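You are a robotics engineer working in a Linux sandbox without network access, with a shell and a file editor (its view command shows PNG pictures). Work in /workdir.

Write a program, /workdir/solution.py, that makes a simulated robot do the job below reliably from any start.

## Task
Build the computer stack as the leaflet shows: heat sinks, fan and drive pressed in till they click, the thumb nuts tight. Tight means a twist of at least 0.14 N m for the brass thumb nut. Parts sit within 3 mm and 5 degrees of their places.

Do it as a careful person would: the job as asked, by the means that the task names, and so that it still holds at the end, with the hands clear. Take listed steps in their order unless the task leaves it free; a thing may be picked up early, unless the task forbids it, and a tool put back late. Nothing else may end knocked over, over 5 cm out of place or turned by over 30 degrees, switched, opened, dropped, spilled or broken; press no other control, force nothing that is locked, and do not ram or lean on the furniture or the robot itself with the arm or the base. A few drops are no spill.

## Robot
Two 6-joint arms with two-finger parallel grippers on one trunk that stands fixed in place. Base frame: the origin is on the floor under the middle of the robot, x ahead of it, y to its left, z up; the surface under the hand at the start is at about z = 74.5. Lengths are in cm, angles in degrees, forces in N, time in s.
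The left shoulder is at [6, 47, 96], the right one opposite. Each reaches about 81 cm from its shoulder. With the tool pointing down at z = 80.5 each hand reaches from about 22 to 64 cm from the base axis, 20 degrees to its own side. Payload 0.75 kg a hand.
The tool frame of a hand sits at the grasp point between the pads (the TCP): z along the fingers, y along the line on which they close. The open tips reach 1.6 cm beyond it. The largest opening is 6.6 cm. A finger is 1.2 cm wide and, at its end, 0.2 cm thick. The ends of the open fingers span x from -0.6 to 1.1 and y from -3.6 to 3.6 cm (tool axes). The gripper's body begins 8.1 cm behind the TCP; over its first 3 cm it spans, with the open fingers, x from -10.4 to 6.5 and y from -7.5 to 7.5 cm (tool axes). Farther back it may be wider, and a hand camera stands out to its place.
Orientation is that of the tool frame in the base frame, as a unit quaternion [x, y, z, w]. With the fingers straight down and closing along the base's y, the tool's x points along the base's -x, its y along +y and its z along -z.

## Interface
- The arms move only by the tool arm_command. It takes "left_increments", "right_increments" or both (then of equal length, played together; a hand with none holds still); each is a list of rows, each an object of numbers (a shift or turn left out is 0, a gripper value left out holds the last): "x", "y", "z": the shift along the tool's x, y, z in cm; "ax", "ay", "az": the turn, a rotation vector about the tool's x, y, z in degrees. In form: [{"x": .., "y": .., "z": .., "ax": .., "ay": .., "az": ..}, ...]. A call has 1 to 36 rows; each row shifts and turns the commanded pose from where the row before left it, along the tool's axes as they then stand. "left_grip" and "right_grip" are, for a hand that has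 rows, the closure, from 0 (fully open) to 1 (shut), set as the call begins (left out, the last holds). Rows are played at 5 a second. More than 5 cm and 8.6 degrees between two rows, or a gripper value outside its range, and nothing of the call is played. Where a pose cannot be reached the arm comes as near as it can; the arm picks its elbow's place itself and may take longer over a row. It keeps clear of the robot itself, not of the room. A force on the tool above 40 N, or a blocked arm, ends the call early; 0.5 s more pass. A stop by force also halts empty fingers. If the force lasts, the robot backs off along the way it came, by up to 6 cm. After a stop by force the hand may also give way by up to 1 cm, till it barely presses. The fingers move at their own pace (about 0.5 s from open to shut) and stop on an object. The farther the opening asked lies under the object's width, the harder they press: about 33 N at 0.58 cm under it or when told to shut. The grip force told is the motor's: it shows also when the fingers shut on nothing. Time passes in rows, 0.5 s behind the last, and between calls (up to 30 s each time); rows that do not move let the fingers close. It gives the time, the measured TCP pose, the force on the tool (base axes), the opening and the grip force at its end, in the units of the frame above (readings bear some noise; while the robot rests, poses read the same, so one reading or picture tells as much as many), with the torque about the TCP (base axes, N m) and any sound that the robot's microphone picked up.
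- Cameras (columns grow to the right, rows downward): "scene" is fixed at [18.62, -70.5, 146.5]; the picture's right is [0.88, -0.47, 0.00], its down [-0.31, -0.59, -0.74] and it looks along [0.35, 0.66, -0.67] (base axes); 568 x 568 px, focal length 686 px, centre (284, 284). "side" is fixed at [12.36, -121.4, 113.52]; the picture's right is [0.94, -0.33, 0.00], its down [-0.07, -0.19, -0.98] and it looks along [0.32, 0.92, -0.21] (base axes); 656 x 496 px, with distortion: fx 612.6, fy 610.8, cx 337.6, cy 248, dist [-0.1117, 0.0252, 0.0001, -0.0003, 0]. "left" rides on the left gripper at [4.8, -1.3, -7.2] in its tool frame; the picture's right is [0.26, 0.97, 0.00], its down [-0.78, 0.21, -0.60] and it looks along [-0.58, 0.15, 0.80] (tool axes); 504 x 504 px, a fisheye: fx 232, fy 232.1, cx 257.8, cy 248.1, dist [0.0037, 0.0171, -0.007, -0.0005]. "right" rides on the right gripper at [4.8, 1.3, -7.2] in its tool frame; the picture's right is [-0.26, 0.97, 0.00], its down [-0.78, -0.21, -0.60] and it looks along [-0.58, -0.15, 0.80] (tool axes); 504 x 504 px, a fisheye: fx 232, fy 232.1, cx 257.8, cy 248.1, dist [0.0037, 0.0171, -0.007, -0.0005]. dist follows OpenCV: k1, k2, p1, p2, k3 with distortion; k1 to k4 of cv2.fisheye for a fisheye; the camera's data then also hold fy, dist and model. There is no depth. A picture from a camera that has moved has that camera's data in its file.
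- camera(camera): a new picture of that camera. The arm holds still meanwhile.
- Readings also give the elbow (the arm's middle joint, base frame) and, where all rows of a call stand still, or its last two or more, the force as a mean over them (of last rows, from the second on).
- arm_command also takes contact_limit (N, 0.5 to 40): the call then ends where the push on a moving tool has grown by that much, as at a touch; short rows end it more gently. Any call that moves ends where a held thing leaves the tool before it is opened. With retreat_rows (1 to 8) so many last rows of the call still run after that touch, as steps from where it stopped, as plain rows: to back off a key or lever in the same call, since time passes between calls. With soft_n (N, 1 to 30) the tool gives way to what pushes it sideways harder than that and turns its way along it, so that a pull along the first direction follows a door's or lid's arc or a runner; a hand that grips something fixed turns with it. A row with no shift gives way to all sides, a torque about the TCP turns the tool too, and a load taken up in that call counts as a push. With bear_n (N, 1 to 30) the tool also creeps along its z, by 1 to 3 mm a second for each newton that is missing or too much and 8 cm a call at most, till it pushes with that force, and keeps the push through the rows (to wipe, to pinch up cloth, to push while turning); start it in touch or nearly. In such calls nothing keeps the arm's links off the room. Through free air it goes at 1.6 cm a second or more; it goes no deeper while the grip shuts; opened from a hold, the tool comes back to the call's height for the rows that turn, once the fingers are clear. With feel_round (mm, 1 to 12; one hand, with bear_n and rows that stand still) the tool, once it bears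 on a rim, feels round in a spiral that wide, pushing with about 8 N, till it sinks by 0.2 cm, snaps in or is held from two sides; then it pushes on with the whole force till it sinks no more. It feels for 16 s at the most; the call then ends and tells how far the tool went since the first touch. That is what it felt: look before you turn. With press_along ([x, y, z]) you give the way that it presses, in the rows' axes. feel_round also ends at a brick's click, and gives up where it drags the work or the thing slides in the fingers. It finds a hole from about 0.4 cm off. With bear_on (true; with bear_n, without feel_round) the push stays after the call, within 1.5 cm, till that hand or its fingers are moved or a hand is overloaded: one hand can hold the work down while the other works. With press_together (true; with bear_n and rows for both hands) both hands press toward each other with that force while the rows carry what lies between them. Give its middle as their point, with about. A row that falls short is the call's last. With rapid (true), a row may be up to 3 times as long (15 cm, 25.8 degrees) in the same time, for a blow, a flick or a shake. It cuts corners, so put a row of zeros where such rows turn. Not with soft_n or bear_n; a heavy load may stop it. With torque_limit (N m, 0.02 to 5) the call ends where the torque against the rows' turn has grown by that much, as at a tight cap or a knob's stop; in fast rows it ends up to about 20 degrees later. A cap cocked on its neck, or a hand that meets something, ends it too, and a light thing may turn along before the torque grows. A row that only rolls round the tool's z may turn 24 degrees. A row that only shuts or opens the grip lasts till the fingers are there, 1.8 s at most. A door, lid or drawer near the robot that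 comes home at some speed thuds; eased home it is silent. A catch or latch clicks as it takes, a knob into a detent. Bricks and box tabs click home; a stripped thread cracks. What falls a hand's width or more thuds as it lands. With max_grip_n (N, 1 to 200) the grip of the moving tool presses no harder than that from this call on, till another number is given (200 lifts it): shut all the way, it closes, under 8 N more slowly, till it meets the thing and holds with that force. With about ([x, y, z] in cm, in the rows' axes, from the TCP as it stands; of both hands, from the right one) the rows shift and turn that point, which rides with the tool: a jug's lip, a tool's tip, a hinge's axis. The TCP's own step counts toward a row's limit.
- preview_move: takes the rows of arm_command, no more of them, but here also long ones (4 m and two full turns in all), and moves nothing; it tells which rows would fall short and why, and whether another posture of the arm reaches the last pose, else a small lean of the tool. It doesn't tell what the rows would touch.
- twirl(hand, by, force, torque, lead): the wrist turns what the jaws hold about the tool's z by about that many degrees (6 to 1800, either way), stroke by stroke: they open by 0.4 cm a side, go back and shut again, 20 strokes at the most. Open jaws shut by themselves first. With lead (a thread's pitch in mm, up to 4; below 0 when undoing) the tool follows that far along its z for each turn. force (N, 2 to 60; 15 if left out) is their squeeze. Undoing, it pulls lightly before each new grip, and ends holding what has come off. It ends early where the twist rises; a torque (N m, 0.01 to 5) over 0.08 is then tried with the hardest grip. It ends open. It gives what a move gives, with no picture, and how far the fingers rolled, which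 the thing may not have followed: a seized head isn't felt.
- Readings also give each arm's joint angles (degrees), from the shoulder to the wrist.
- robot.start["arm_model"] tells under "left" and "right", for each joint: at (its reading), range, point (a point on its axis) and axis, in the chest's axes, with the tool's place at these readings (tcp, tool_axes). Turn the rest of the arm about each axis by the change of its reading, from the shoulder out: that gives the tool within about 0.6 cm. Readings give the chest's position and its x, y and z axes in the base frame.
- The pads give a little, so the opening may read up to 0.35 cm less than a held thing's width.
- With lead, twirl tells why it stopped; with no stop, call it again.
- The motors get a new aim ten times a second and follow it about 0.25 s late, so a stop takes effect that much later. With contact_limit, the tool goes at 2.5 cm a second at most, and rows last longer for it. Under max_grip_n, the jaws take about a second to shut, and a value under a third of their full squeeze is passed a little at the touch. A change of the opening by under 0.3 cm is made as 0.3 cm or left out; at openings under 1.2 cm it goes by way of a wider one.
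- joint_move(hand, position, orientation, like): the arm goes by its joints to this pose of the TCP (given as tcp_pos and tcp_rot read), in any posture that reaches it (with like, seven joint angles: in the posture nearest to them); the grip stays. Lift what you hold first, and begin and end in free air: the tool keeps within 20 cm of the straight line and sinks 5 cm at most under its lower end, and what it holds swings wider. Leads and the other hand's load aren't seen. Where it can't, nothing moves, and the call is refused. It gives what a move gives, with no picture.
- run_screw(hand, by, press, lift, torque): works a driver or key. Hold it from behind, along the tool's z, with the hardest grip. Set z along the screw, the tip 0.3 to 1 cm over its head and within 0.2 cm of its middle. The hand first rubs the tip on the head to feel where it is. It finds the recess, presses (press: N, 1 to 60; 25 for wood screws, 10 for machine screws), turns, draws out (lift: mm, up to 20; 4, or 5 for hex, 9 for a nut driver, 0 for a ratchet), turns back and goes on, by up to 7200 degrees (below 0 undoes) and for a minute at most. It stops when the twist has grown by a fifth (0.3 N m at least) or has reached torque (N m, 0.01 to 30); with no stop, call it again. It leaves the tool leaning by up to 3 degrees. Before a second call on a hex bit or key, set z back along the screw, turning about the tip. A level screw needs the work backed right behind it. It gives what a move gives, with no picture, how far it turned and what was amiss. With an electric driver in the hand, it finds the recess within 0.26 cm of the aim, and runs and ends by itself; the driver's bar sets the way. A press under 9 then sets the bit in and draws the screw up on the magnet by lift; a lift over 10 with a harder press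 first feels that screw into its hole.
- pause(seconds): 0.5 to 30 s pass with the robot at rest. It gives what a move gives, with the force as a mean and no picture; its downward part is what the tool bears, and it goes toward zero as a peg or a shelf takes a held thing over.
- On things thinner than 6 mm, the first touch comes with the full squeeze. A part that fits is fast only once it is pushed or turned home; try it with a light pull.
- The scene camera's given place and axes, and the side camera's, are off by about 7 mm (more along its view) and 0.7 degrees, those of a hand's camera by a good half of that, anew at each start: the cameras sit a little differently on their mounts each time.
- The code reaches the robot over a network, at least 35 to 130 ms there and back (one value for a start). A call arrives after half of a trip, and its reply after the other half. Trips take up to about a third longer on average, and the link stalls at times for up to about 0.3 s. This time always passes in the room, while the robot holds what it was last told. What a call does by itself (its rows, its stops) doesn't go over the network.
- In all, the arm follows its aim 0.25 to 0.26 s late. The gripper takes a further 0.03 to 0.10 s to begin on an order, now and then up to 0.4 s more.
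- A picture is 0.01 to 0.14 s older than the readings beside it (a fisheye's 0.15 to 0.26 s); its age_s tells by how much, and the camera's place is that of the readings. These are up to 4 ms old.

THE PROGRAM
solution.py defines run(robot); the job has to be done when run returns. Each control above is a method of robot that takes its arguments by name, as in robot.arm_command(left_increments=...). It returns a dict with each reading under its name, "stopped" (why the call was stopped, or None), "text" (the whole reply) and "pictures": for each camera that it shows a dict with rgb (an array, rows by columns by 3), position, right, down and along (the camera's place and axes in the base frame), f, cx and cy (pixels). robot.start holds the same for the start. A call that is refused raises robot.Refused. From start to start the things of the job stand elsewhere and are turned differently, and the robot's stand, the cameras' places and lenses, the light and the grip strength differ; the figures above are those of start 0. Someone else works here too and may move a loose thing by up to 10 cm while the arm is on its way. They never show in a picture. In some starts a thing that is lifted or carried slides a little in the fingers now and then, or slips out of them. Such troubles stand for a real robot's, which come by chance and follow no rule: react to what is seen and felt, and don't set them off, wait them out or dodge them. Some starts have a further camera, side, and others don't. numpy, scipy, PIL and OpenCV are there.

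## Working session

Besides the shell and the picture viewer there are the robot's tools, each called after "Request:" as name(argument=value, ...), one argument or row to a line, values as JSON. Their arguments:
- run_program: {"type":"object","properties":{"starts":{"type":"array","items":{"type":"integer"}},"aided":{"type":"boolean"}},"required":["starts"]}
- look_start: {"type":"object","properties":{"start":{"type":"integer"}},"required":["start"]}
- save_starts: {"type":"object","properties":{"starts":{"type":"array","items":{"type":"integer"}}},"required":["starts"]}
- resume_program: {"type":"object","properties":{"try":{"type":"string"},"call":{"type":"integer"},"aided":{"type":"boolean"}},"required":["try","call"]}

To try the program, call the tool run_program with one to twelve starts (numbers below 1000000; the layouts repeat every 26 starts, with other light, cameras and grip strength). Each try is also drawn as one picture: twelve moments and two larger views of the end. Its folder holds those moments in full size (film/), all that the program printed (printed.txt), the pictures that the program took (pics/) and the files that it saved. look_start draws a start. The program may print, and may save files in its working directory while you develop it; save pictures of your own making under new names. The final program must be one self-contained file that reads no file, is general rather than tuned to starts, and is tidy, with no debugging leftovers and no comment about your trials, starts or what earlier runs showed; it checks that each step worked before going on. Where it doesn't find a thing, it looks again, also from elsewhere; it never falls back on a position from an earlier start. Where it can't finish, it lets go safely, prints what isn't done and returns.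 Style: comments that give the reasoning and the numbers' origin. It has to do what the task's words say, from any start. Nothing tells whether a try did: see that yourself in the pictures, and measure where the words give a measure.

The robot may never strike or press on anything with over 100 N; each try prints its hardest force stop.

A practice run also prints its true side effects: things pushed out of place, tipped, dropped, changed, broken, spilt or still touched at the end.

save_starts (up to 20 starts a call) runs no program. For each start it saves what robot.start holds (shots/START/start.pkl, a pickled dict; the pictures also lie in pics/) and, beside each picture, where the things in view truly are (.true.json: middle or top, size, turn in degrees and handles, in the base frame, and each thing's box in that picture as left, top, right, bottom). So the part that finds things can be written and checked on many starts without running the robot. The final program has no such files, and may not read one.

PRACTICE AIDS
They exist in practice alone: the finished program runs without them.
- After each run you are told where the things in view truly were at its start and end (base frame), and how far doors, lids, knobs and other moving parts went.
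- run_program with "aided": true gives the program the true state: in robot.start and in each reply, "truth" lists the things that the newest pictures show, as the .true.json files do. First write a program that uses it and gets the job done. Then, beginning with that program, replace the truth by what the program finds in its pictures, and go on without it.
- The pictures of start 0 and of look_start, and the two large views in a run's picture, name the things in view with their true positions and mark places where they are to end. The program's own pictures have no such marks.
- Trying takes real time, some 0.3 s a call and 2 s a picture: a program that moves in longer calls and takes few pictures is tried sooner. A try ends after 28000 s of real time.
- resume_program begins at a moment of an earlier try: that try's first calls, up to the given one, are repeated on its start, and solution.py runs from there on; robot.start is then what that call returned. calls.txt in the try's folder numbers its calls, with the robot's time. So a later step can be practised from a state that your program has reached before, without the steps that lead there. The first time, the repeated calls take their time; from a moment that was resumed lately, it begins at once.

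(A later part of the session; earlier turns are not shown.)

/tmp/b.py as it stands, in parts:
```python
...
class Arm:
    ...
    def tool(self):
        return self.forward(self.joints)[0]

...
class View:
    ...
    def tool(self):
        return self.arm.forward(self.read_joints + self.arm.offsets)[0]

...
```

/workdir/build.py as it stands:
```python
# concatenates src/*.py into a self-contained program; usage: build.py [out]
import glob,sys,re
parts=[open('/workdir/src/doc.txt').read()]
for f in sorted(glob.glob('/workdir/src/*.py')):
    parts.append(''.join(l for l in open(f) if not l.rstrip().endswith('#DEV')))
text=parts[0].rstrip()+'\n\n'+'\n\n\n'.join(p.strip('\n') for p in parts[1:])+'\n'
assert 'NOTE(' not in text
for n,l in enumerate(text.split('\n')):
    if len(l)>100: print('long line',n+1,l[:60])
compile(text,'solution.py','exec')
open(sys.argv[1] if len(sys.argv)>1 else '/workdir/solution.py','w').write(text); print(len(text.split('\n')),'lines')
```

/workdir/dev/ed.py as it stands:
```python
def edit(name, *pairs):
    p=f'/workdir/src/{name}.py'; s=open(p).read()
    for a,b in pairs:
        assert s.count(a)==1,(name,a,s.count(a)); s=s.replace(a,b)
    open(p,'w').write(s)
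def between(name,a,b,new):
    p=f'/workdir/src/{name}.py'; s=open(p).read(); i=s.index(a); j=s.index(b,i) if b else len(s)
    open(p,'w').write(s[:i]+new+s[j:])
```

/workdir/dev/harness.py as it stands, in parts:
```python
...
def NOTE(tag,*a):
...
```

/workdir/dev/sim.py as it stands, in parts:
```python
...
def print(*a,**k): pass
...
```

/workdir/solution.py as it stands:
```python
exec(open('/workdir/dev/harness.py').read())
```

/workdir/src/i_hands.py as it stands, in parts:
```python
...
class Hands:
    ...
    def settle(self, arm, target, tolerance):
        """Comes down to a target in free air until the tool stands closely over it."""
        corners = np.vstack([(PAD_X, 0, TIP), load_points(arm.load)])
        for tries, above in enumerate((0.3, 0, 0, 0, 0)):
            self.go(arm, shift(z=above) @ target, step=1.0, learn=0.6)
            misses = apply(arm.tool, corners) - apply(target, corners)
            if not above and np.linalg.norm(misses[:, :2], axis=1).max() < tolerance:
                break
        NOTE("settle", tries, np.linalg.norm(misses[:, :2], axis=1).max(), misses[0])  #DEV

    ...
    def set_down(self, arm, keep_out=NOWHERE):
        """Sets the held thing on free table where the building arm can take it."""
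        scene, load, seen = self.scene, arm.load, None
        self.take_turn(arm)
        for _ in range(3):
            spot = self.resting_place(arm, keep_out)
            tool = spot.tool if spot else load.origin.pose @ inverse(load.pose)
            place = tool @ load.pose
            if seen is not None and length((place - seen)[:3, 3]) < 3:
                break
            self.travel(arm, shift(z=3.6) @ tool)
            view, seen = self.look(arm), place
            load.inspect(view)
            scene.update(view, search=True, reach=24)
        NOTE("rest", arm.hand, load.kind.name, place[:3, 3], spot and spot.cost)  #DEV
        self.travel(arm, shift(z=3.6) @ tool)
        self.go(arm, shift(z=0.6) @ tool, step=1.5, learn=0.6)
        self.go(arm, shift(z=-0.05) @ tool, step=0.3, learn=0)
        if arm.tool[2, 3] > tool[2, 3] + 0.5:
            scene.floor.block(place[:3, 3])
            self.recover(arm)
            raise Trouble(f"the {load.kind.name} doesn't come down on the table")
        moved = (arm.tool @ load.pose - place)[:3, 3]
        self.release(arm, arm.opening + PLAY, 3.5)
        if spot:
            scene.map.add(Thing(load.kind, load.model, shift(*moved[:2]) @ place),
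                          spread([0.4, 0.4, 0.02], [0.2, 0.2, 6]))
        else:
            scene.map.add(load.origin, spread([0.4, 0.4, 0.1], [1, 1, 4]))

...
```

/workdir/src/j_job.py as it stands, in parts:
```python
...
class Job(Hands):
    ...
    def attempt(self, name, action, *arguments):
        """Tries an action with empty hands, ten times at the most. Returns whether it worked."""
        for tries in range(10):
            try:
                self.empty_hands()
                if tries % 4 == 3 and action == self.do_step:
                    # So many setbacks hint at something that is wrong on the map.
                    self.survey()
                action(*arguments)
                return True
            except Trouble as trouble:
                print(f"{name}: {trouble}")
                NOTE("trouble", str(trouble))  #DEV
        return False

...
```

```bash
cd /workdir && cat > /tmp/e4.py <<'EOF'
exec(open('/workdir/dev/ed.py').read())
edit('i_hands',
('for tries, above in enumerate((0.3, 0, 0, 0, 0)):','for above in (0.3, 0, 0, 0, 0):'),
('NOTE("settle", tries, ','NOTE("settle", '),
('''        if arm.tool[2, 3] > tool[2, 3] + 0.5:
            scene.floor.block''','''        # Something unseen may lie on the spot. With no spot to choose, the thing is left on that.
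        if spot and arm.tool[2, 3] > tool[2, 3] + 0.5:
            scene.floor.block'''))
edit('j_job',
('''        """Tries an action with empty hands, ten times at the most. Returns whether it worked."""
''','''        """Tries an action with empty hands, ten times at the most. Returns whether it worked.

        A picture on which a fit's arithmetic fails is a setback like any other.
        """
'''),
('except Trouble as trouble:','except (Trouble, np.linalg.LinAlgError, cv2.error) as trouble:'))
EOF
python /tmp/e4.py; python build.py && awk 'length>100' solution.py | head; python -c "
import ast; ast.parse(open('/workdir/solution.py').read()); exec(open('/workdir/solution.py').read()); print('ok',run)"; rm -rf /tmp/src_051; cp -r src /tmp/src_051; cp solution.py /tmp/solution_051.py
```

```text
3027 lines
ok <function run at 0x7fd8f3c78d60>
```

Request:
run_program(
  starts=[199,200,201,202,203,204,205,206,207,208,209,210],
)

```text
start 199: the program ran to its end; ended at 2004 s after 1134 calls; force stops 0; side effects: none; picture: runs/051_start199/film.png
truly, at the start (base frame, cm): stack frame middle [47.2, 8.6, 78.2], turned -168.0 degrees; main board middle [33.3, 21.3, 76.6], turned 158.0 degrees; add-on board middle [45.3, 23.2, 76.2], turned -86.0 degrees; vented top panel middle [54.5, 23.8, 75.8], turned -86.0 degrees; long spacer middle [27.4, 3.2, 76.0], turned -76.0 degrees; short spacer middle [43.5, -14.4, 75.6], turned 121.0 degrees; long spacer middle [66.3, -21.4, 76.0], turned -179.0 degrees; short spacer middle [58.2, 4.3, 75.6], turned 122.0 degrees; long spacer middle [52.7, -10.1, 76.0], turned 141.0 degrees; short spacer middle [29.5, -12.1, 75.6], turned 159.0 degrees; long spacer middle [60.2, -6.6, 76.0], turned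 32.0 degrees; short spacer middle [56.3, -20.5, 75.6], turned 144.0 degrees; large heat sink middle [45.9, -8.9, 75.3], turned 155.0 degrees; small heat sink middle [40.7, 0.4, 75.2], turned 58.0 degrees; small fan middle [31.2, -20.5, 75.1], turned -1.0 degrees; finned drive middle [39.9, -5.4, 75.1], turned -130.0 degrees
truly, at the end (base frame, cm): stack frame middle [40.5, 10.7, 78.2], turned 162.0 degrees; main board middle [40.5, 10.7, 77.1], turned 162.0 degrees; add-on board middle [40.5, 10.7, 79.1], turned 162.0 degrees; vented top panel middle [40.5, 10.7, 81.1], turned 162.0 degrees; long spacer middle [46.5, 11.0, 77.1], turned -154.0 degrees; short spacer middle [46.6, 11.0, 79.8], turned 177.0 degrees; long spacer middle [34.6, 10.3, 77.1], turned 171.0 degrees; short spacer middle [45.2, 6.9, 79.8], turned 117.0 degrees; long spacer middle [35.9, 14.5, 77.1], turned -6.0 degrees; short spacer middle [35.9, 14.5, 79.8], turned 15.0 degrees; long spacer middle [45.1, 6.9, 77.1], turned -26.0 degrees; short spacer middle [34.5, 10.4, 79.8], turned 52.0 degrees; large heat sink middle [41.1, 9.4, 77.3], turned -18.0 degrees; small heat sink middle [37.4, 11.5, 77.2], turned -18.0 degrees; small fan middle [42.7, 10.0, 79.4], turned 72.0 degrees; finned drive middle [38.0, 11.5, 79.4], turned 162.0 degrees

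start 200: the program ran to its end; ended at 2410 s after 1342 calls; force stops 0; side effects: none; picture: runs/051_start200/film.png
truly, at the start (base frame, cm): stack frame middle [56.0, 0.8, 78.2], turned -80.0 degrees; main board middle [54.8, 18.6, 76.0], turned 93.0 degrees; add-on board middle [39.2, 18.6, 76.2], turned -90.0 degrees; vented top panel middle [48.4, 18.5, 75.8], turned -90.0 degrees; long spacer middle [42.1, -7.8, 76.0], turned 125.0 degrees; short spacer middle [58.1, -18.4, 75.6], turned 65.0 degrees; long spacer middle [34.2, -13.9, 76.0], turned 82.0 degrees; short spacer middle [37.7, -19.8, 75.6], turned -129.0 degrees; long spacer middle [60.1, -21.9, 76.0], turned 121.0 degrees; short spacer middle [36.3, -10.4, 75.6], turned 87.0 degrees; long spacer middle [44.8, 3.4, 76.0], turned 60.0 degrees; short spacer middle [46.4, -21.6, 76.2], turned 24.0 degrees; large heat sink middle [34.7, -27.7, 75.3], turned 60.0 degrees; small heat sink middle [49.2, -32.6, 75.2], turned 90.0 degrees; small fan middle [29.9, -6.9, 75.1], turned 175.0 degrees; finned drive middle [41.2, -1.5, 75.1], turned -130.0 degrees
truly, at the end (base frame, cm): stack frame middle [32.5, 5.1, 78.2], turned 157.0 degrees; main board middle [32.5, 5.1, 77.1], turned 158.0 degrees; add-on board middle [32.4, 5.1, 79.1], turned 157.0 degrees; vented top panel middle [32.4, 5.1, 81.1], turned 157.0 degrees; long spacer middle [38.5, 4.9, 77.1], turned -174.0 degrees; short spacer middle [36.8, 0.9, 79.8], turned 132.0 degrees; long spacer middle [36.8, 0.9, 77.1], turned 121.0 degrees; short spacer middle [26.4, 5.3, 79.8], turned 169.0 degrees; long spacer middle [26.4, 5.2, 77.1], turned 85.0 degrees; short spacer middle [38.5, 4.9, 79.8], turned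 176.0 degrees; long spacer middle [28.2, 9.3, 77.1], turned 145.0 degrees; short spacer middle [28.1, 9.3, 79.8], turned -105.0 degrees; large heat sink middle [33.0, 3.8, 77.3], turned 158.0 degrees; small heat sink middle [29.4, 6.1, 77.2], turned 157.0 degrees; small fan middle [34.5, 4.2, 79.4], turned -113.0 degrees; finned drive middle [29.9, 6.1, 79.4], turned 157.0 degrees
main board: the arm was stopped
drive: the drive isn't where it was
drive: the drive sits on its socket's rim
drive: the drive sits on its socket's rim
thumb nut: the frame isn't where it was
thumb nut: the thumb nut can't be made out in the fingers
thumb nut: the thumb nut can't be made out in the fingers

start 201: the program ran to its end; ended at 1736 s after 1026 calls; force stops 0; side effects: none; picture: runs/051_start201/film.png
truly, at the start (base frame, cm): stack frame middle [41.2, 17.3, 78.2], turned -127.0 degrees; main board middle [47.8, 30.4, 76.4], turned -2.0 degrees; add-on board middle [40.0, 43.5, 76.2], turned -85.0 degrees; vented top panel middle [49.2, 44.4, 75.8], turned -85.0 degrees; long spacer middle [48.9, -3.6, 76.6], turned 79.0 degrees; short spacer middle [54.7, -7.2, 75.2], turned -81.0 degrees; long spacer middle [38.9, -5.0, 76.0], turned -164.0 degrees; short spacer middle [32.7, -13.4, 75.6], turned -136.0 degrees; long spacer middle [56.9, -11.9, 76.0], turned -126.0 degrees; short spacer middle [56.0, 16.3, 75.6], turned -80.0 degrees; long spacer middle [37.2, -0.1, 76.0], turned 83.0 degrees; short spacer middle [55.0, 21.8, 75.6], turned 91.0 degrees; large heat sink middle [33.1, 29.1, 75.3], turned 30.0 degrees; small heat sink middle [28.9, -13.8, 75.2], turned -48.0 degrees; small fan middle [55.5, 29.5, 75.1], turned 44.0 degrees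; finned drive middle [45.5, 31.6, 75.1], turned -79.0 degrees
truly, at the end (base frame, cm): stack frame middle [40.8, 17.0, 78.2], turned -140.0 degrees; main board middle [40.8, 17.0, 77.1], turned -140.0 degrees; add-on board middle [40.8, 17.0, 79.1], turned -140.0 degrees; vented top panel middle [40.7, 17.0, 81.1], turned -140.0 degrees; long spacer middle [46.5, 18.9, 77.1], turned 163.0 degrees; short spacer middle [37.9, 11.7, 79.8], turned 115.0 degrees; long spacer middle [35.1, 15.1, 77.1], turned 101.0 degrees; short spacer middle [46.5, 18.8, 79.8], turned -65.0 degrees; long spacer middle [37.8, 11.8, 77.1], turned -131.0 degrees; short spacer middle [35.1, 15.1, 79.8], turned 19.0 degrees; long spacer middle [43.6, 22.2, 77.1], turned -162.0 degrees; short spacer middle [43.6, 22.2, 79.8], turned -99.0 degrees; large heat sink middle [42.2, 16.9, 77.3], turned 130.0 degrees; small heat sink middle [38.5, 14.8, 77.2], turned 40.0 degrees; small fan middle [42.5, 18.5, 79.4], turned -140.0 degrees; finned drive middle [38.7, 15.3, 79.4], turned 40.0 degrees
thumb nut: the thumb nut slipped out of the fingers

start 202: the program ran to its end; ended at 2000 s after 1134 calls; force stops 0; side effects: none; picture: runs/051_start202/film.png
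truly, at the start (base frame, cm): stack frame middle [51.1, 2.6, 78.2], turned -95.0 degrees; main board middle [30.8, 26.0, 76.6], turned 7.0 degrees; add-on board middle [41.3, 22.3, 76.2], turned -89.0 degrees; vented top panel middle [50.5, 22.5, 75.8], turned -89.0 degrees; long spacer middle [58.5, 11.5, 76.0], turned 180.0 degrees; short spacer middle [29.1, -24.8, 75.6], turned 66.0 degrees; long spacer middle [38.6, -26.0, 76.0], turned -149.0 degrees; short spacer middle [67.4, -29.4, 75.6], turned -140.0 degrees; long spacer middle [35.9, -13.8, 76.0], turned 151.0 degrees; short spacer middle [44.9, -8.1, 75.6], turned 169.0 degrees; long spacer middle [64.7, -24.6, 76.0], turned 156.0 degrees; short spacer middle [30.8, -9.2, 75.6], turned 46.0 degrees; large heat sink middle [42.5, -3.4, 75.3], turned -11.0 degrees; small heat sink middle [62.5, -3.2, 75.2], turned -160.0 degrees; small fan middle [42.1, 10.5, 75.1], turned 4.0 degrees; finned drive middle [30.4, 10.2, 75.1], turned 102.0 degrees
truly, at the end (base frame, cm): stack frame middle [39.9, 8.2, 78.2], turned 177.0 degrees; main board middle [39.9, 8.1, 77.1], turned 177.0 degrees; add-on board middle [39.9, 8.2, 79.1], turned 177.0 degrees; vented top panel middle [39.8, 8.1, 81.1], turned 177.0 degrees; long spacer middle [45.3, 5.7, 77.1], turned -138.0 degrees; short spacer middle [34.4, 10.7, 79.8], turned -62.0 degrees; long spacer middle [45.6, 10.1, 77.1], turned -46.0 degrees; short spacer middle [34.1, 6.3, 79.8], turned -85.0 degrees; long spacer middle [34.4, 10.6, 77.1], turned 27.0 degrees; short spacer middle [45.3, 5.7, 79.8], turned -148.0 degrees; long spacer middle [34.3, 6.3, 77.1], turned 109.0 degrees; short spacer middle [45.6, 10.1, 79.8], turned 117.0 degrees; large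 heat sink middle [40.8, 7.1, 77.3], turned -93.0 degrees; small heat sink middle [36.7, 8.1, 77.2], turned -3.0 degrees; small fan middle [42.1, 8.1, 79.4], turned 177.0 degrees; finned drive middle [37.2, 8.4, 79.4], turned 177.0 degrees

start 203: the program ran to its end; ended at 1657 s after 962 calls; force stops 0; side effects: none; picture: runs/051_start203/film.png
truly, at the start (base frame, cm): stack frame middle [47.5, 13.4, 78.2], turned -98.0 degrees; main board middle [33.2, 41.8, 75.4], turned 178.0 degrees; add-on board middle [46.4, 33.6, 76.2], turned -90.0 degrees; vented top panel middle [55.6, 33.6, 75.8], turned -90.0 degrees; long spacer middle [61.2, 9.0, 76.0], turned 35.0 degrees; short spacer middle [35.5, -22.4, 75.6], turned -159.0 degrees; long spacer middle [60.7, -15.1, 76.0], turned 35.0 degrees; short spacer middle [63.0, -18.6, 75.6], turned -16.0 degrees; long spacer middle [32.9, -5.8, 76.0], turned -36.0 degrees; short spacer middle [30.3, -11.9, 75.6], turned -151.0 degrees; long spacer middle [46.3, 2.1, 76.0], turned 61.0 degrees; short spacer middle [35.7, -18.7, 75.6], turned 8.0 degrees; large heat sink middle [31.0, 17.5, 75.3], turned -165.0 degrees; small heat sink middle [53.5, -23.8, 75.2], turned 4.0 degrees; small fan middle [37.0, 16.6, 75.1], turned -101.0 degrees; finned drive middle [61.1, 13.7, 75.1], turned 77.0 degrees
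truly, at the end (base frame, cm): stack frame middle [44.8, 17.0, 78.2], turned -120.0 degrees; main board middle [44.8, 17.0, 77.1], turned -120.0 degrees; add-on board middle [44.7, 17.1, 79.1], turned -120.0 degrees; vented top panel middle [44.7, 17.0, 81.1], turned -120.0 degrees; long spacer middle [43.9, 11.1, 77.1], turned -65.0 degrees; short spacer middle [40.1, 13.3, 79.8], turned 150.0 degrees; long spacer middle [49.4, 20.8, 77.1], turned 155.0 degrees; short spacer middle [43.9, 11.1, 79.8], turned -30.0 degrees; long spacer middle [45.7, 23.0, 77.1], turned -56.0 degrees; short spacer middle [45.6, 23.0, 79.8], turned -19.0 degrees; long spacer middle [40.1, 13.3, 77.1], turned -74.0 degrees; short spacer middle [49.5, 20.8, 79.8], turned 112.0 degrees; large heat sink middle [46.2, 17.4, 77.3], turned 60.0 degrees; small heat sink middle [43.4, 14.1, 77.2], turned 150.0 degrees; small fan middle [45.9, 19.1, 79.4], turned 60.0 degrees; finned drive middle [43.4, 14.7, 79.4], turned 60.0 degrees

start 204: the program ran to its end; ended at 1660 s after 951 calls; force stops 0; side effects: none; picture: runs/051_start204/film.png
truly, at the start (base frame, cm): stack frame middle [52.5, 15.8, 78.2], turned -114.0 degrees; main board middle [39.0, 43.2, 76.2], turned 97.0 degrees; add-on board middle [50.7, 37.6, 76.2], turned -94.0 degrees; vented top panel middle [59.9, 36.9, 75.8], turned -94.0 degrees; long spacer middle [41.4, -24.5, 76.0], turned 154.0 degrees; short spacer middle [28.6, 5.3, 75.6], turned 75.0 degrees; long spacer middle [47.2, -5.3, 76.6], turned 41.0 degrees; short spacer middle [33.8, -25.8, 75.6], turned 26.0 degrees; long spacer middle [49.0, 4.1, 76.0], turned 75.0 degrees; short spacer middle [63.9, 2.2, 75.6],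 turned -162.0 degrees; long spacer middle [40.5, -21.2, 76.0], turned 78.0 degrees; short spacer middle [63.4, -14.2, 75.6], turned 143.0 degrees; large heat sink middle [40.0, 26.6, 75.3], turned -40.0 degrees; small heat sink middle [39.2, -5.5, 75.2], turned -126.0 degrees; small fan middle [41.2, 8.4, 75.1], turned 53.0 degrees; finned drive middle [59.6, 0.2, 75.1], turned -17.0 degrees
truly, at the end (base frame, cm): stack frame middle [48.3, 18.3, 78.2], turned -150.0 degrees; main board middle [48.3, 18.2, 77.1], turned -150.0 degrees; add-on board middle [48.3, 18.2, 79.1], turned -150.0 degrees; vented top panel middle [48.3, 18.2, 81.1], turned -151.0 degrees; long spacer middle [52.1, 22.9, 77.1], turned -101.0 degrees; short spacer middle [52.1, 22.9, 79.8], turned -60.0 degrees; long spacer middle [54.3, 19.1, 77.1], turned 114.0 degrees; short spacer middle [54.2, 19.1, 79.8], turned 122.0 degrees; long spacer middle [44.5, 13.6, 77.1], turned -30.0 degrees; short spacer middle [42.3, 17.4, 79.8], turned 52.0 degrees; long spacer middle [42.4, 17.4, 77.1], turned -11.0 degrees; short spacer middle [44.6, 13.5, 79.8], turned 79.0 degrees; large heat sink middle [49.7, 17.8, 77.3], turned 30.0 degrees; small heat sink middle [45.7, 16.5, 77.2], turned 120.0 degrees; small fan middle [50.3, 19.4, 79.4], turned -150.0 degrees; finned drive middle [46.0, 16.9, 79.4], turned -150.0 degrees
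main board: the main board isn't where it was

start 205: the program ran to its end; ended at 1545 s after 903 calls; force stops 0; side effects: none; picture: runs/051_start205/film.png
truly, at the start (base frame, cm): stack frame middle [40.3, 19.0, 78.2], turned 80.0 degrees; main board middle [38.0, 35.1, 76.6], turned -91.0 degrees; add-on board middle [46.8, 40.8, 76.2], turned -75.0 degrees; vented top panel middle [55.6, 43.2, 75.8], turned -75.0 degrees; long spacer middle [57.0, 9.2, 76.0], turned 40.0 degrees; short spacer middle [53.0, 25.9, 75.6], turned 66.0 degrees; long spacer middle [32.4, 7.0, 76.0], turned 46.0 degrees; short spacer middle [49.1, -9.2, 76.2], turned 19.0 degrees; long spacer middle [48.3, -18.8, 76.0], turned 67.0 degrees; short spacer middle [29.6, -2.4, 75.6], turned 66.0 degrees; long spacer middle [53.2, 0.6, 76.0], turned -117.0 degrees; short spacer middle [57.1, -8.3, 75.6], turned 114.0 degrees; large heat sink middle [49.1, 10.8, 75.3], turned 79.0 degrees; small heat sink middle [33.0, -12.6, 75.2], turned 69.0 degrees; small fan middle [34.4, -7.7, 75.1], turned 167.0 degrees; finned drive middle [28.1, -12.6, 75.1], turned -75.0 degrees
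truly, at the end (base frame, cm): stack frame middle [38.9, 19.1, 78.2], turned 63.0 degrees; main board middle [38.9, 19.1, 77.1], turned 63.0 degrees; add-on board middle [38.9, 19.1, 79.1], turned 63.0 degrees; vented top panel middle [38.9, 19.0, 81.1], turned -117.0 degrees; long spacer middle [34.4, 15.0, 77.1], turned -85.0 degrees; short spacer middle [38.4, 13.1, 79.8], turned -112.0 degrees; long spacer middle [38.4, 13.1, 77.1], turned -26.0 degrees; short spacer middle [34.5, 15.1, 79.8], turned -59.0 degrees; long spacer middle [43.4, 23.0, 77.1], turned 175.0 degrees; short spacer middle [43.4, 23.1, 79.8], turned -169.0 degrees; long spacer middle [39.4, 25.1, 77.1], turned 22.0 degrees; short spacer middle [39.4, 25.1, 79.8], turned -100.0 degrees; large heat sink middle [37.6, 18.6, 77.3], turned 153.0 degrees; small heat sink middle [40.2, 22.0, 77.2], turned 64.0 degrees; small fan middle [37.9, 17.0, 79.4], turned -117.0 degrees; finned drive middle [40.2, 21.5, 79.4], turned 63.0 degrees
short spacer: the short spacer isn't where it was

start 206: the program ran to its end; ended at 1879 s after 1074 calls; force stops 0; side effects: none; picture: runs/051_start206/film.png
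truly, at the start (base frame, cm): stack frame middle [49.5, 10.0, 78.2], turned -90.0 degrees; main board middle [35.7, 41.1, 75.4], turned 129.0 degrees; add-on board middle [48.4, 29.1, 76.2], turned -80.0 degrees; vented top panel middle [57.5, 30.6, 75.8], turned -80.0 degrees; long spacer middle [43.0, -2.4, 76.0], turned -110.0 degrees; short spacer middle [54.0, -23.7, 75.6], turned 112.0 degrees; long spacer middle [38.7, -10.6, 76.0], turned -15.0 degrees; short spacer middle [33.1, -19.3, 75.6], turned 94.0 degrees; long spacer middle [60.9, 9.6, 76.0], turned -85.0 degrees; short spacer middle [58.8, -11.5, 75.6], turned 150.0 degrees; long spacer middle [58.7, -20.0, 76.0], turned 36.0 degrees; short spacer middle [59.8, 3.5, 75.6], turned 107.0 degrees; large heat sink middle [31.1, 10.5, 75.3], turned -9.0 degrees; small heat sink middle [47.6, -1.2, 75.2], turned 111.0 degrees; small fan middle [61.8, 17.0, 75.1], turned -177.0 degrees; finned drive middle [36.5, 4.1, 75.1], turned 159.0 degrees
truly, at the end (base frame, cm): stack frame middle [42.8, 15.2, 78.2], turned -168.0 degrees; main board middle [42.8, 15.2, 77.1], turned -168.0 degrees; add-on board middle [42.8, 15.2, 79.1], turned -168.0 degrees; vented top panel middle [42.8, 15.2, 81.1], turned -169.0 degrees; long spacer middle [36.9, 16.2, 77.1], turned 127.0 degrees; short spacer middle [36.9, 16.3, 79.8], turned 6.0 degrees; long spacer middle [48.7, 14.2, 77.1], turned 42.0 degrees; short spacer middle [47.8, 18.5, 79.8], turned -169.0 degrees; long spacer middle [37.8, 12.0, 77.1], turned 135.0 degrees; short spacer middle [48.7, 14.2, 79.8], turned -153.0 degrees; long spacer middle [47.8, 18.5, 77.1], turned 155.0 degrees; short spacer middle [37.8, 11.9, 79.8], turned -32.0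 degrees; large heat sink middle [44.0, 14.4, 77.3], turned -168.0 degrees; small heat sink middle [39.7, 14.3, 77.2], turned -168.0 degrees; small fan middle [45.1, 15.6, 79.4], turned -168.0 degrees; finned drive middle [40.2, 14.6, 79.4], turned 12.0 degrees
drive: the drive has slid in the fingers

start 207: the program ran to its end; ended at 2183 s after 1162 calls; force stops 0; side effects: none; picture: runs/051_start207/film.png
truly, at the start (base frame, cm): stack frame middle [54.4, 6.5, 78.2], turned -68.0 degrees; main board middle [36.0, 23.7, 76.3], turned -59.0 degrees; add-on board middle [47.3, 27.5, 76.2], turned -92.0 degrees; vented top panel middle [56.5, 27.1, 75.8], turned -92.0 degrees; long spacer middle [39.6, 6.1, 76.0], turned -170.0 degrees; short spacer middle [63.3, -10.3, 75.6], turned -105.0 degrees; long spacer middle [61.8, -15.9, 76.0], turned -144.0 degrees; short spacer middle [34.0, -25.7, 75.6], turned -100.0 degrees; long spacer middle [40.0, 9.7, 76.0], turned -165.0 degrees; short spacer middle [39.6, 14.3, 75.6], turned -79.0 degrees; long spacer middle [51.4, -28.7, 76.0], turned 106.0 degrees; short spacer middle [40.0, -5.1, 75.6], turned -129.0 degrees; large heat sink middle [37.9, -21.0, 75.3], turned 59.0 degrees; small heat sink middle [49.8, -6.1, 75.2], turned 147.0 degrees; small fan middle [36.7, 40.3, 75.1], turned -62.0 degrees; finned drive middle [31.9, -0.7, 75.1], turned 179.0 degrees
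truly, at the end (base frame, cm): stack frame middle [37.8, 14.7, 78.2], turned -84.0 degrees; main board middle [37.7, 14.7, 77.1], turned -84.0 degrees; add-on board middle [37.7, 14.7, 79.1], turned -84.0 degrees; vented top panel middle [37.7, 14.6, 81.1], turned -84.0 degrees; long spacer middle [35.0, 20.0, 77.1], turned 120.0 degrees; short spacer middle [40.5, 9.4, 79.8], turned -69.0 degrees; long spacer middle [39.3, 20.5, 77.1], turned 11.0 degrees; short spacer middle [36.2, 8.9, 79.8], turned -119.0 degrees; long spacer middle [40.5, 9.4, 77.1], turned 139.0 degrees; short spacer middle [34.9, 20.0, 79.8], turned 107.0 degrees; long spacer middle [36.3, 8.9, 77.1], turned 110.0 degrees; short spacer middle [39.3, 20.5, 79.8], turned -3.0 degrees; large heat sink middle [38.6, 15.8, 77.3], turned 7.0 degrees; small heat sink middle [38.3, 11.5, 77.2], turned 97.0 degrees; small fan middle [37.4, 17.0, 79.4], turned -84.0 degrees; finned drive middle [38.0, 12.0, 79.4], turned 96.0 degrees
main board: the long spacer isn't where it was
main board: the long spacer isn't where it was
main board: the long spacer isn't where it was
main board: the long spacer isn't where it was
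main board: the long spacer was in the way
long spacer: the long spacer doesn't come down on the table

start 208: the program ran to its end; ended at 1786 s after 1006 calls; force stops 0; side effects: none; picture: runs/051_start208/film.png
truly, at the start (base frame, cm): stack frame middle [50.8, -1.0, 78.2], turned -80.0 degrees; main board middle [32.6, 3.1, 75.4], turned 6.0 degrees; add-on board middle [51.2, 26.5, 76.2], turned -98.0 degrees; vented top panel middle [60.4, 25.3, 75.8], turned -98.0 degrees; long spacer middle [61.3, 11.9, 76.0], turned -70.0 degrees; short spacer middle [40.1, -28.4, 75.6], turned 113.0 degrees; long spacer middle [60.8, 1.7, 76.0], turned -64.0 degrees; short spacer middle [39.0, 11.3, 75.6], turned 70.0 degrees; long spacer middle [62.5, -7.7, 76.0], turned -110.0 degrees; short spacer middle [58.2, -27.9, 75.6], turned -86.0 degrees; long spacer middle [62.2, -28.0, 76.0], turned 24.0 degrees; short spacer middle [58.5, -23.2, 75.6], turned 0.0 degrees; large heat sink middle [29.5, -10.9, 75.3], turned -12.0 degrees; small heat sink middle [39.6, -34.0, 75.2], turned 66.0 degrees; small fan middle [44.6, 14.5, 75.1], turned 41.0 degrees; finned drive middle [40.0, -3.8, 75.1], turned 65.0 degrees
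truly, at the end (base frame, cm): stack frame middle [41.5, 13.2, 78.2], turned -81.0 degrees; main board middle [41.5, 13.2, 77.1], turned -81.0 degrees; add-on board middle [41.5, 13.3, 79.1], turned -81.0 degrees; vented top panel middle [41.5, 13.2, 81.1], turned -81.0 degrees; long spacer middle [40.2, 7.3, 77.1], turned -148.0 degrees; short spacer middle [40.2, 7.4, 79.8], turned 111.0 degrees; long spacer middle [44.5, 8.0, 77.1], turned -54.0 degrees; short spacer middle [38.5, 18.4, 79.8], turned -98.0 degrees; long spacer middle [42.8, 19.1, 77.1], turned 4.0 degrees; short spacer middle [44.5, 8.0, 79.8], turned -75.0 degrees; long spacer middle [38.5, 18.5, 77.1], turned -104.0 degrees; short spacer middle [42.8, 19.1, 79.8], turned 143.0 degrees; large heat sink middle [42.3, 14.3, 77.3], turned -81.0 degrees; small heat sink middle [42.2, 10.1, 77.2], turned -171.0 degrees; small fan middle [41.2, 15.6, 79.4], turned 9.0 degrees; finned drive middle [41.9, 10.6, 79.4], turned -81.0 degrees

start 209: the program ran to its end; ended at 1867 s after 1037 calls; force stops 0; side effects: none; picture: runs/051_start209/film.png
truly, at the start (base frame, cm): stack frame middle [55.5, 2.7, 78.2], turned -175.0 degrees; main board middle [34.6, 43.7, 75.4], turned -116.0 degrees; add-on board middle [44.1, 34.5, 76.2], turned -95.0 degrees; vented top panel middle [53.2, 33.7, 75.8], turned -95.0 degrees; long spacer middle [40.8, -2.9, 76.0], turned 63.0 degrees; short spacer middle [64.0, 15.5, 75.6], turned -106.0 degrees; long spacer middle [54.3, 11.1, 76.0], turned -15.0 degrees; short spacer middle [53.4, 19.4, 75.6], turned 18.0 degrees; long spacer middle [44.9, -24.5, 76.0], turned 119.0 degrees; short spacer middle [41.5, -10.3, 75.6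], turned 100.0 degrees; long spacer middle [65.9, -6.1, 76.0], turned 126.0 degrees; short spacer middle [31.1, 7.3, 75.6], turned -48.0 degrees; large heat sink middle [39.5, 20.2, 75.3], turned -93.0 degrees; small heat sink middle [58.4, -13.6, 75.2], turned -94.0 degrees; small fan middle [43.2, 8.2, 75.1], turned -119.0 degrees; finned drive middle [33.0, 18.8, 75.1], turned 22.0 degrees
truly, at the end (base frame, cm): stack frame middle [40.2, 12.8, 78.2], turned 119.0 degrees; main board middle [40.2, 12.8, 77.1], turned 119.0 degrees; add-on board middle [40.3, 12.8, 79.1], turned 119.0 degrees; vented top panel middle [40.3, 12.8, 81.1], turned 119.0 degrees; long spacer middle [41.0, 6.8, 77.1], turned -15.0 degrees; short spacer middle [35.6, 16.6, 79.8], turned 29.0 degrees; long spacer middle [44.9, 8.9, 77.1], turned -114.0 degrees; short spacer middle [39.4, 18.8, 79.8], turned 137.0 degrees; long spacer middle [39.4, 18.7, 77.1], turned -45.0 degrees; short spacer middle [41.0, 6.8, 79.8], turned 0.0 degrees; long spacer middle [35.6, 16.7, 77.1], turned -90.0 degrees; short spacer middle [44.9, 9.0, 79.8], turned 119.0 degrees; large heat sink middle [39.8, 11.5, 77.3], turned -151.0 degrees; small heat sink middle [38.5, 15.5, 77.2], turned -61.0 degrees; small fan middle [41.4, 10.8, 79.4], turned -61.0 degrees; finned drive middle [39.0, 15.2, 79.4], turned 119.0 degrees
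top panel: the top panel slipped out of the fingers
top panel: the top panel slipped out of the fingers

start 210: the program ran to its end; ended at 1636 s after 1006 calls; force stops 0; side effects: none; picture: runs/051_start210/film.png
truly, at the start (base frame, cm): stack frame middle [51.7, 20.3, 78.2], turned -93.0 degrees; main board middle [37.6, 51.3, 75.4], turned -93.0 degrees; add-on board middle [51.7, 39.2, 76.2], turned -86.0 degrees; vented top panel middle [60.9, 39.7, 75.8], turned -86.0 degrees; long spacer middle [37.8, 25.7, 76.0], turned 84.0 degrees; short spacer middle [54.0, -14.7, 75.6], turned 126.0 degrees; long spacer middle [33.5, -9.0, 76.0], turned 88.0 degrees; short spacer middle [64.7, 18.6, 75.6], turned 104.0 degrees; long spacer middle [40.9, 14.5, 76.0], turned -14.0 degrees; short spacer middle [40.5, 10.6, 75.6], turned -132.0 degrees; long spacer middle [52.4, 2.0, 76.6], turned 66.0 degrees; short spacer middle [55.4, 0.0, 76.2], turned 89.0 degrees; large heat sink middle [42.4, 29.1, 75.3], turned -112.0 degrees; small heat sink middle [31.7, 10.7, 75.2], turned 72.0 degrees; small fan middle [30.4, 32.0, 75.1], turned -68.0 degrees; finned drive middle [61.6, 11.7, 75.1], turned 26.0 degrees
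truly, at the end (base frame, cm): stack frame middle [49.8, 22.3, 78.2], turned -108.0 degrees; main board middle [49.9, 22.4, 77.1], turned -108.0 degrees; add-on board middle [49.8, 22.4, 79.1], turned -108.0 degrees; vented top panel middle [49.8, 22.4, 81.1], turned -108.0 degrees; long spacer middle [46.0, 17.6, 77.1], turned -130.0 degrees; short spacer middle [45.9, 17.7, 79.8], turned 78.0 degrees; long spacer middle [53.6, 26.9, 77.1], turned -179.0 degrees; short spacer middle [53.6, 26.9, 79.8], turned 116.0 degrees; long spacer middle [49.5, 28.3, 77.1], turned 87.0 degrees; short spacer middle [49.4, 28.3, 79.8], turned 62.0 degrees; long spacer middle [50.2, 16.3, 77.1], turned 16.0 degrees; short spacer middle [50.1, 16.3, 79.8], turned 42.0 degrees; large heat sink middle [51.1, 23.0, 77.3], turned 162.0 degrees; small heat sink middle [49.1, 19.3, 77.2], turned 161.0 degrees; small fan middle [50.5, 24.6, 79.4], turned 72.0 degrees; finned drive middle [48.9, 19.8, 79.4], turned 72.0 degrees
```

```bash
cd /workdir; ls runs/051_start200 runs/051_start200/film; ls runs/051_start200/pics | tail -4; tail -3 runs/051_start200/calls.txt; python - <<'EOF'
import glob,cv2,numpy as np
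tiles=[]
for s in range(199,211):
    f=sorted(glob.glob(f'/workdir/runs/051_start{s}/pics/*left.png'),key=lambda p:int(p.split('/')[-1].split('_')[0]))[-1]
    im=cv2.resize(cv2.imread(f),(400,400),interpolation=cv2.INTER_AREA); cv2.putText(im,str(s),(4,20),0,.7,(0,255,255),2); tiles.append(im)
cv2.imwrite('/workdir/v/a.png',np.vstack([np.hstack(tiles[i:i+4]) for i in (0,4,8)]))
EOF
```

```text
runs/051_start200:
calls.txt
film
film.png
pics
printed.txt
solution.py

runs/051_start200/film:
00_0s.png
01_82s.png
02_147s.png
03_258s.png
04_419s.png
05_581s.png
06_884s.png
07_1145s.png
08_1414s.png
09_1741s.png
10_2036s.png
11_2410s.png
986_left.json
986_left.png
995_left.json
995_left.png
1340 2398.6 s camera
1341 2408.6 s arm_command
1342 2409.6 s arm_command
```

View /workdir/v/a.png

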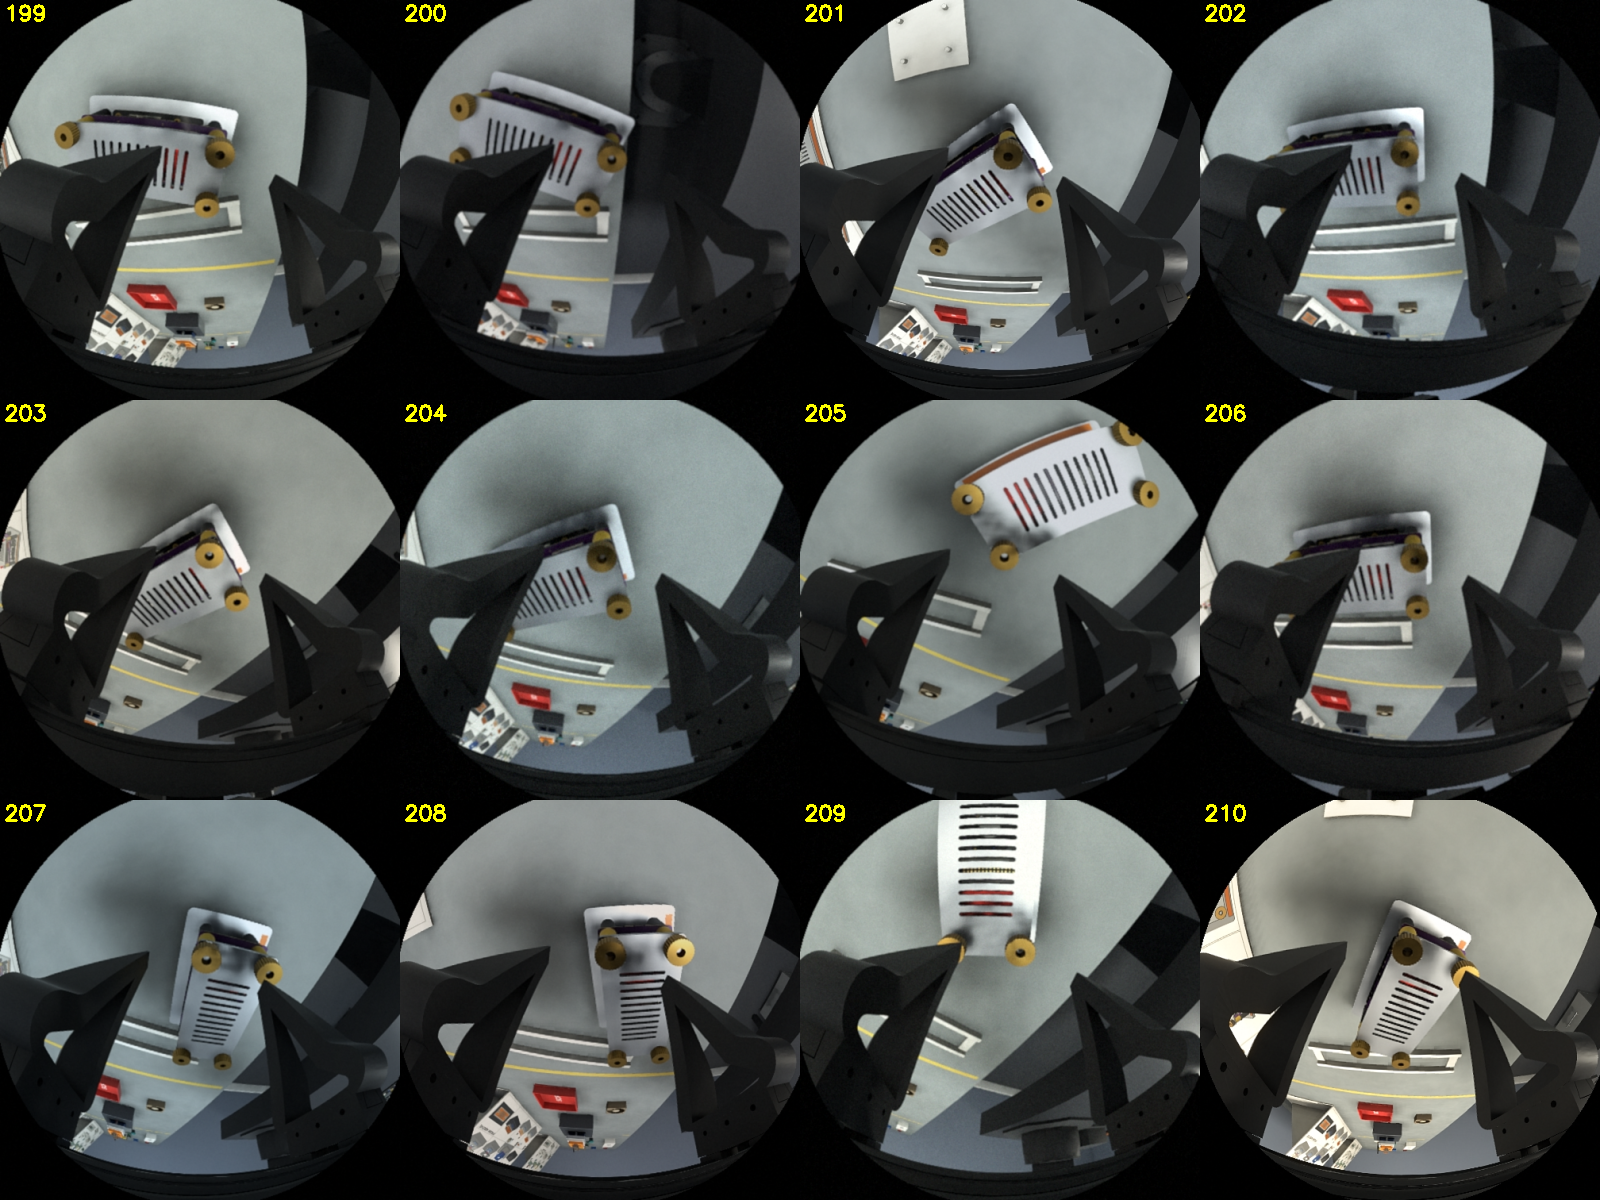

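```bash
cd /workdir && python - <<'EOF'
import glob,cv2,numpy as np
ends={199:(40.5,10.7),200:(32.5,5.1),201:(40.8,17),202:(39.9,8.2),203:(44.8,17),204:(48.3,18.3),205:(38.9,19.1),206:(42.8,15.2),207:(37.8,14.7),208:(41.5,13.2),209:(40.2,12.8),210:(49.8,22.3)}
tiles=[]
for s in ends:
    f=sorted(glob.glob(f'/workdir/runs/051_start{s}/film/11_*.png'))[-1]
    im=cv2.imread(f)
    if s==199: print(im.shape, cv2.imread(f'/workdir/runs/051_start{s}/film.png').shape)
    p=np.array([*ends[s],79])-[18.62,-70.5,146.5]; R=np.array([[.88,-.47,0],[-.31,-.59,-.74],[.35,.66,-.67]]); q=R@p; k=im.shape[0]/568
    u,v=(284+686*q[:2]/q[2])*k; h=int(75*k)
    im=cv2.copyMakeBorder(im,h,h,h,h,0)[int(v):int(v)+2*h,int(u):int(u)+2*h]
    im=cv2.resize(im,(400,400),interpolation=cv2.INTER_CUBIC); cv2.putText(im,str(s),(4,20),0,.7,(0,255,255),2); tiles.append(im)
cv2.imwrite('/workdir/v/a.png',np.vstack([np.hstack(tiles[i:i+4]) for i in (0,4,8)]))
EOF
```

```text
(400, 640, 3) (1000, 1280, 3)
```

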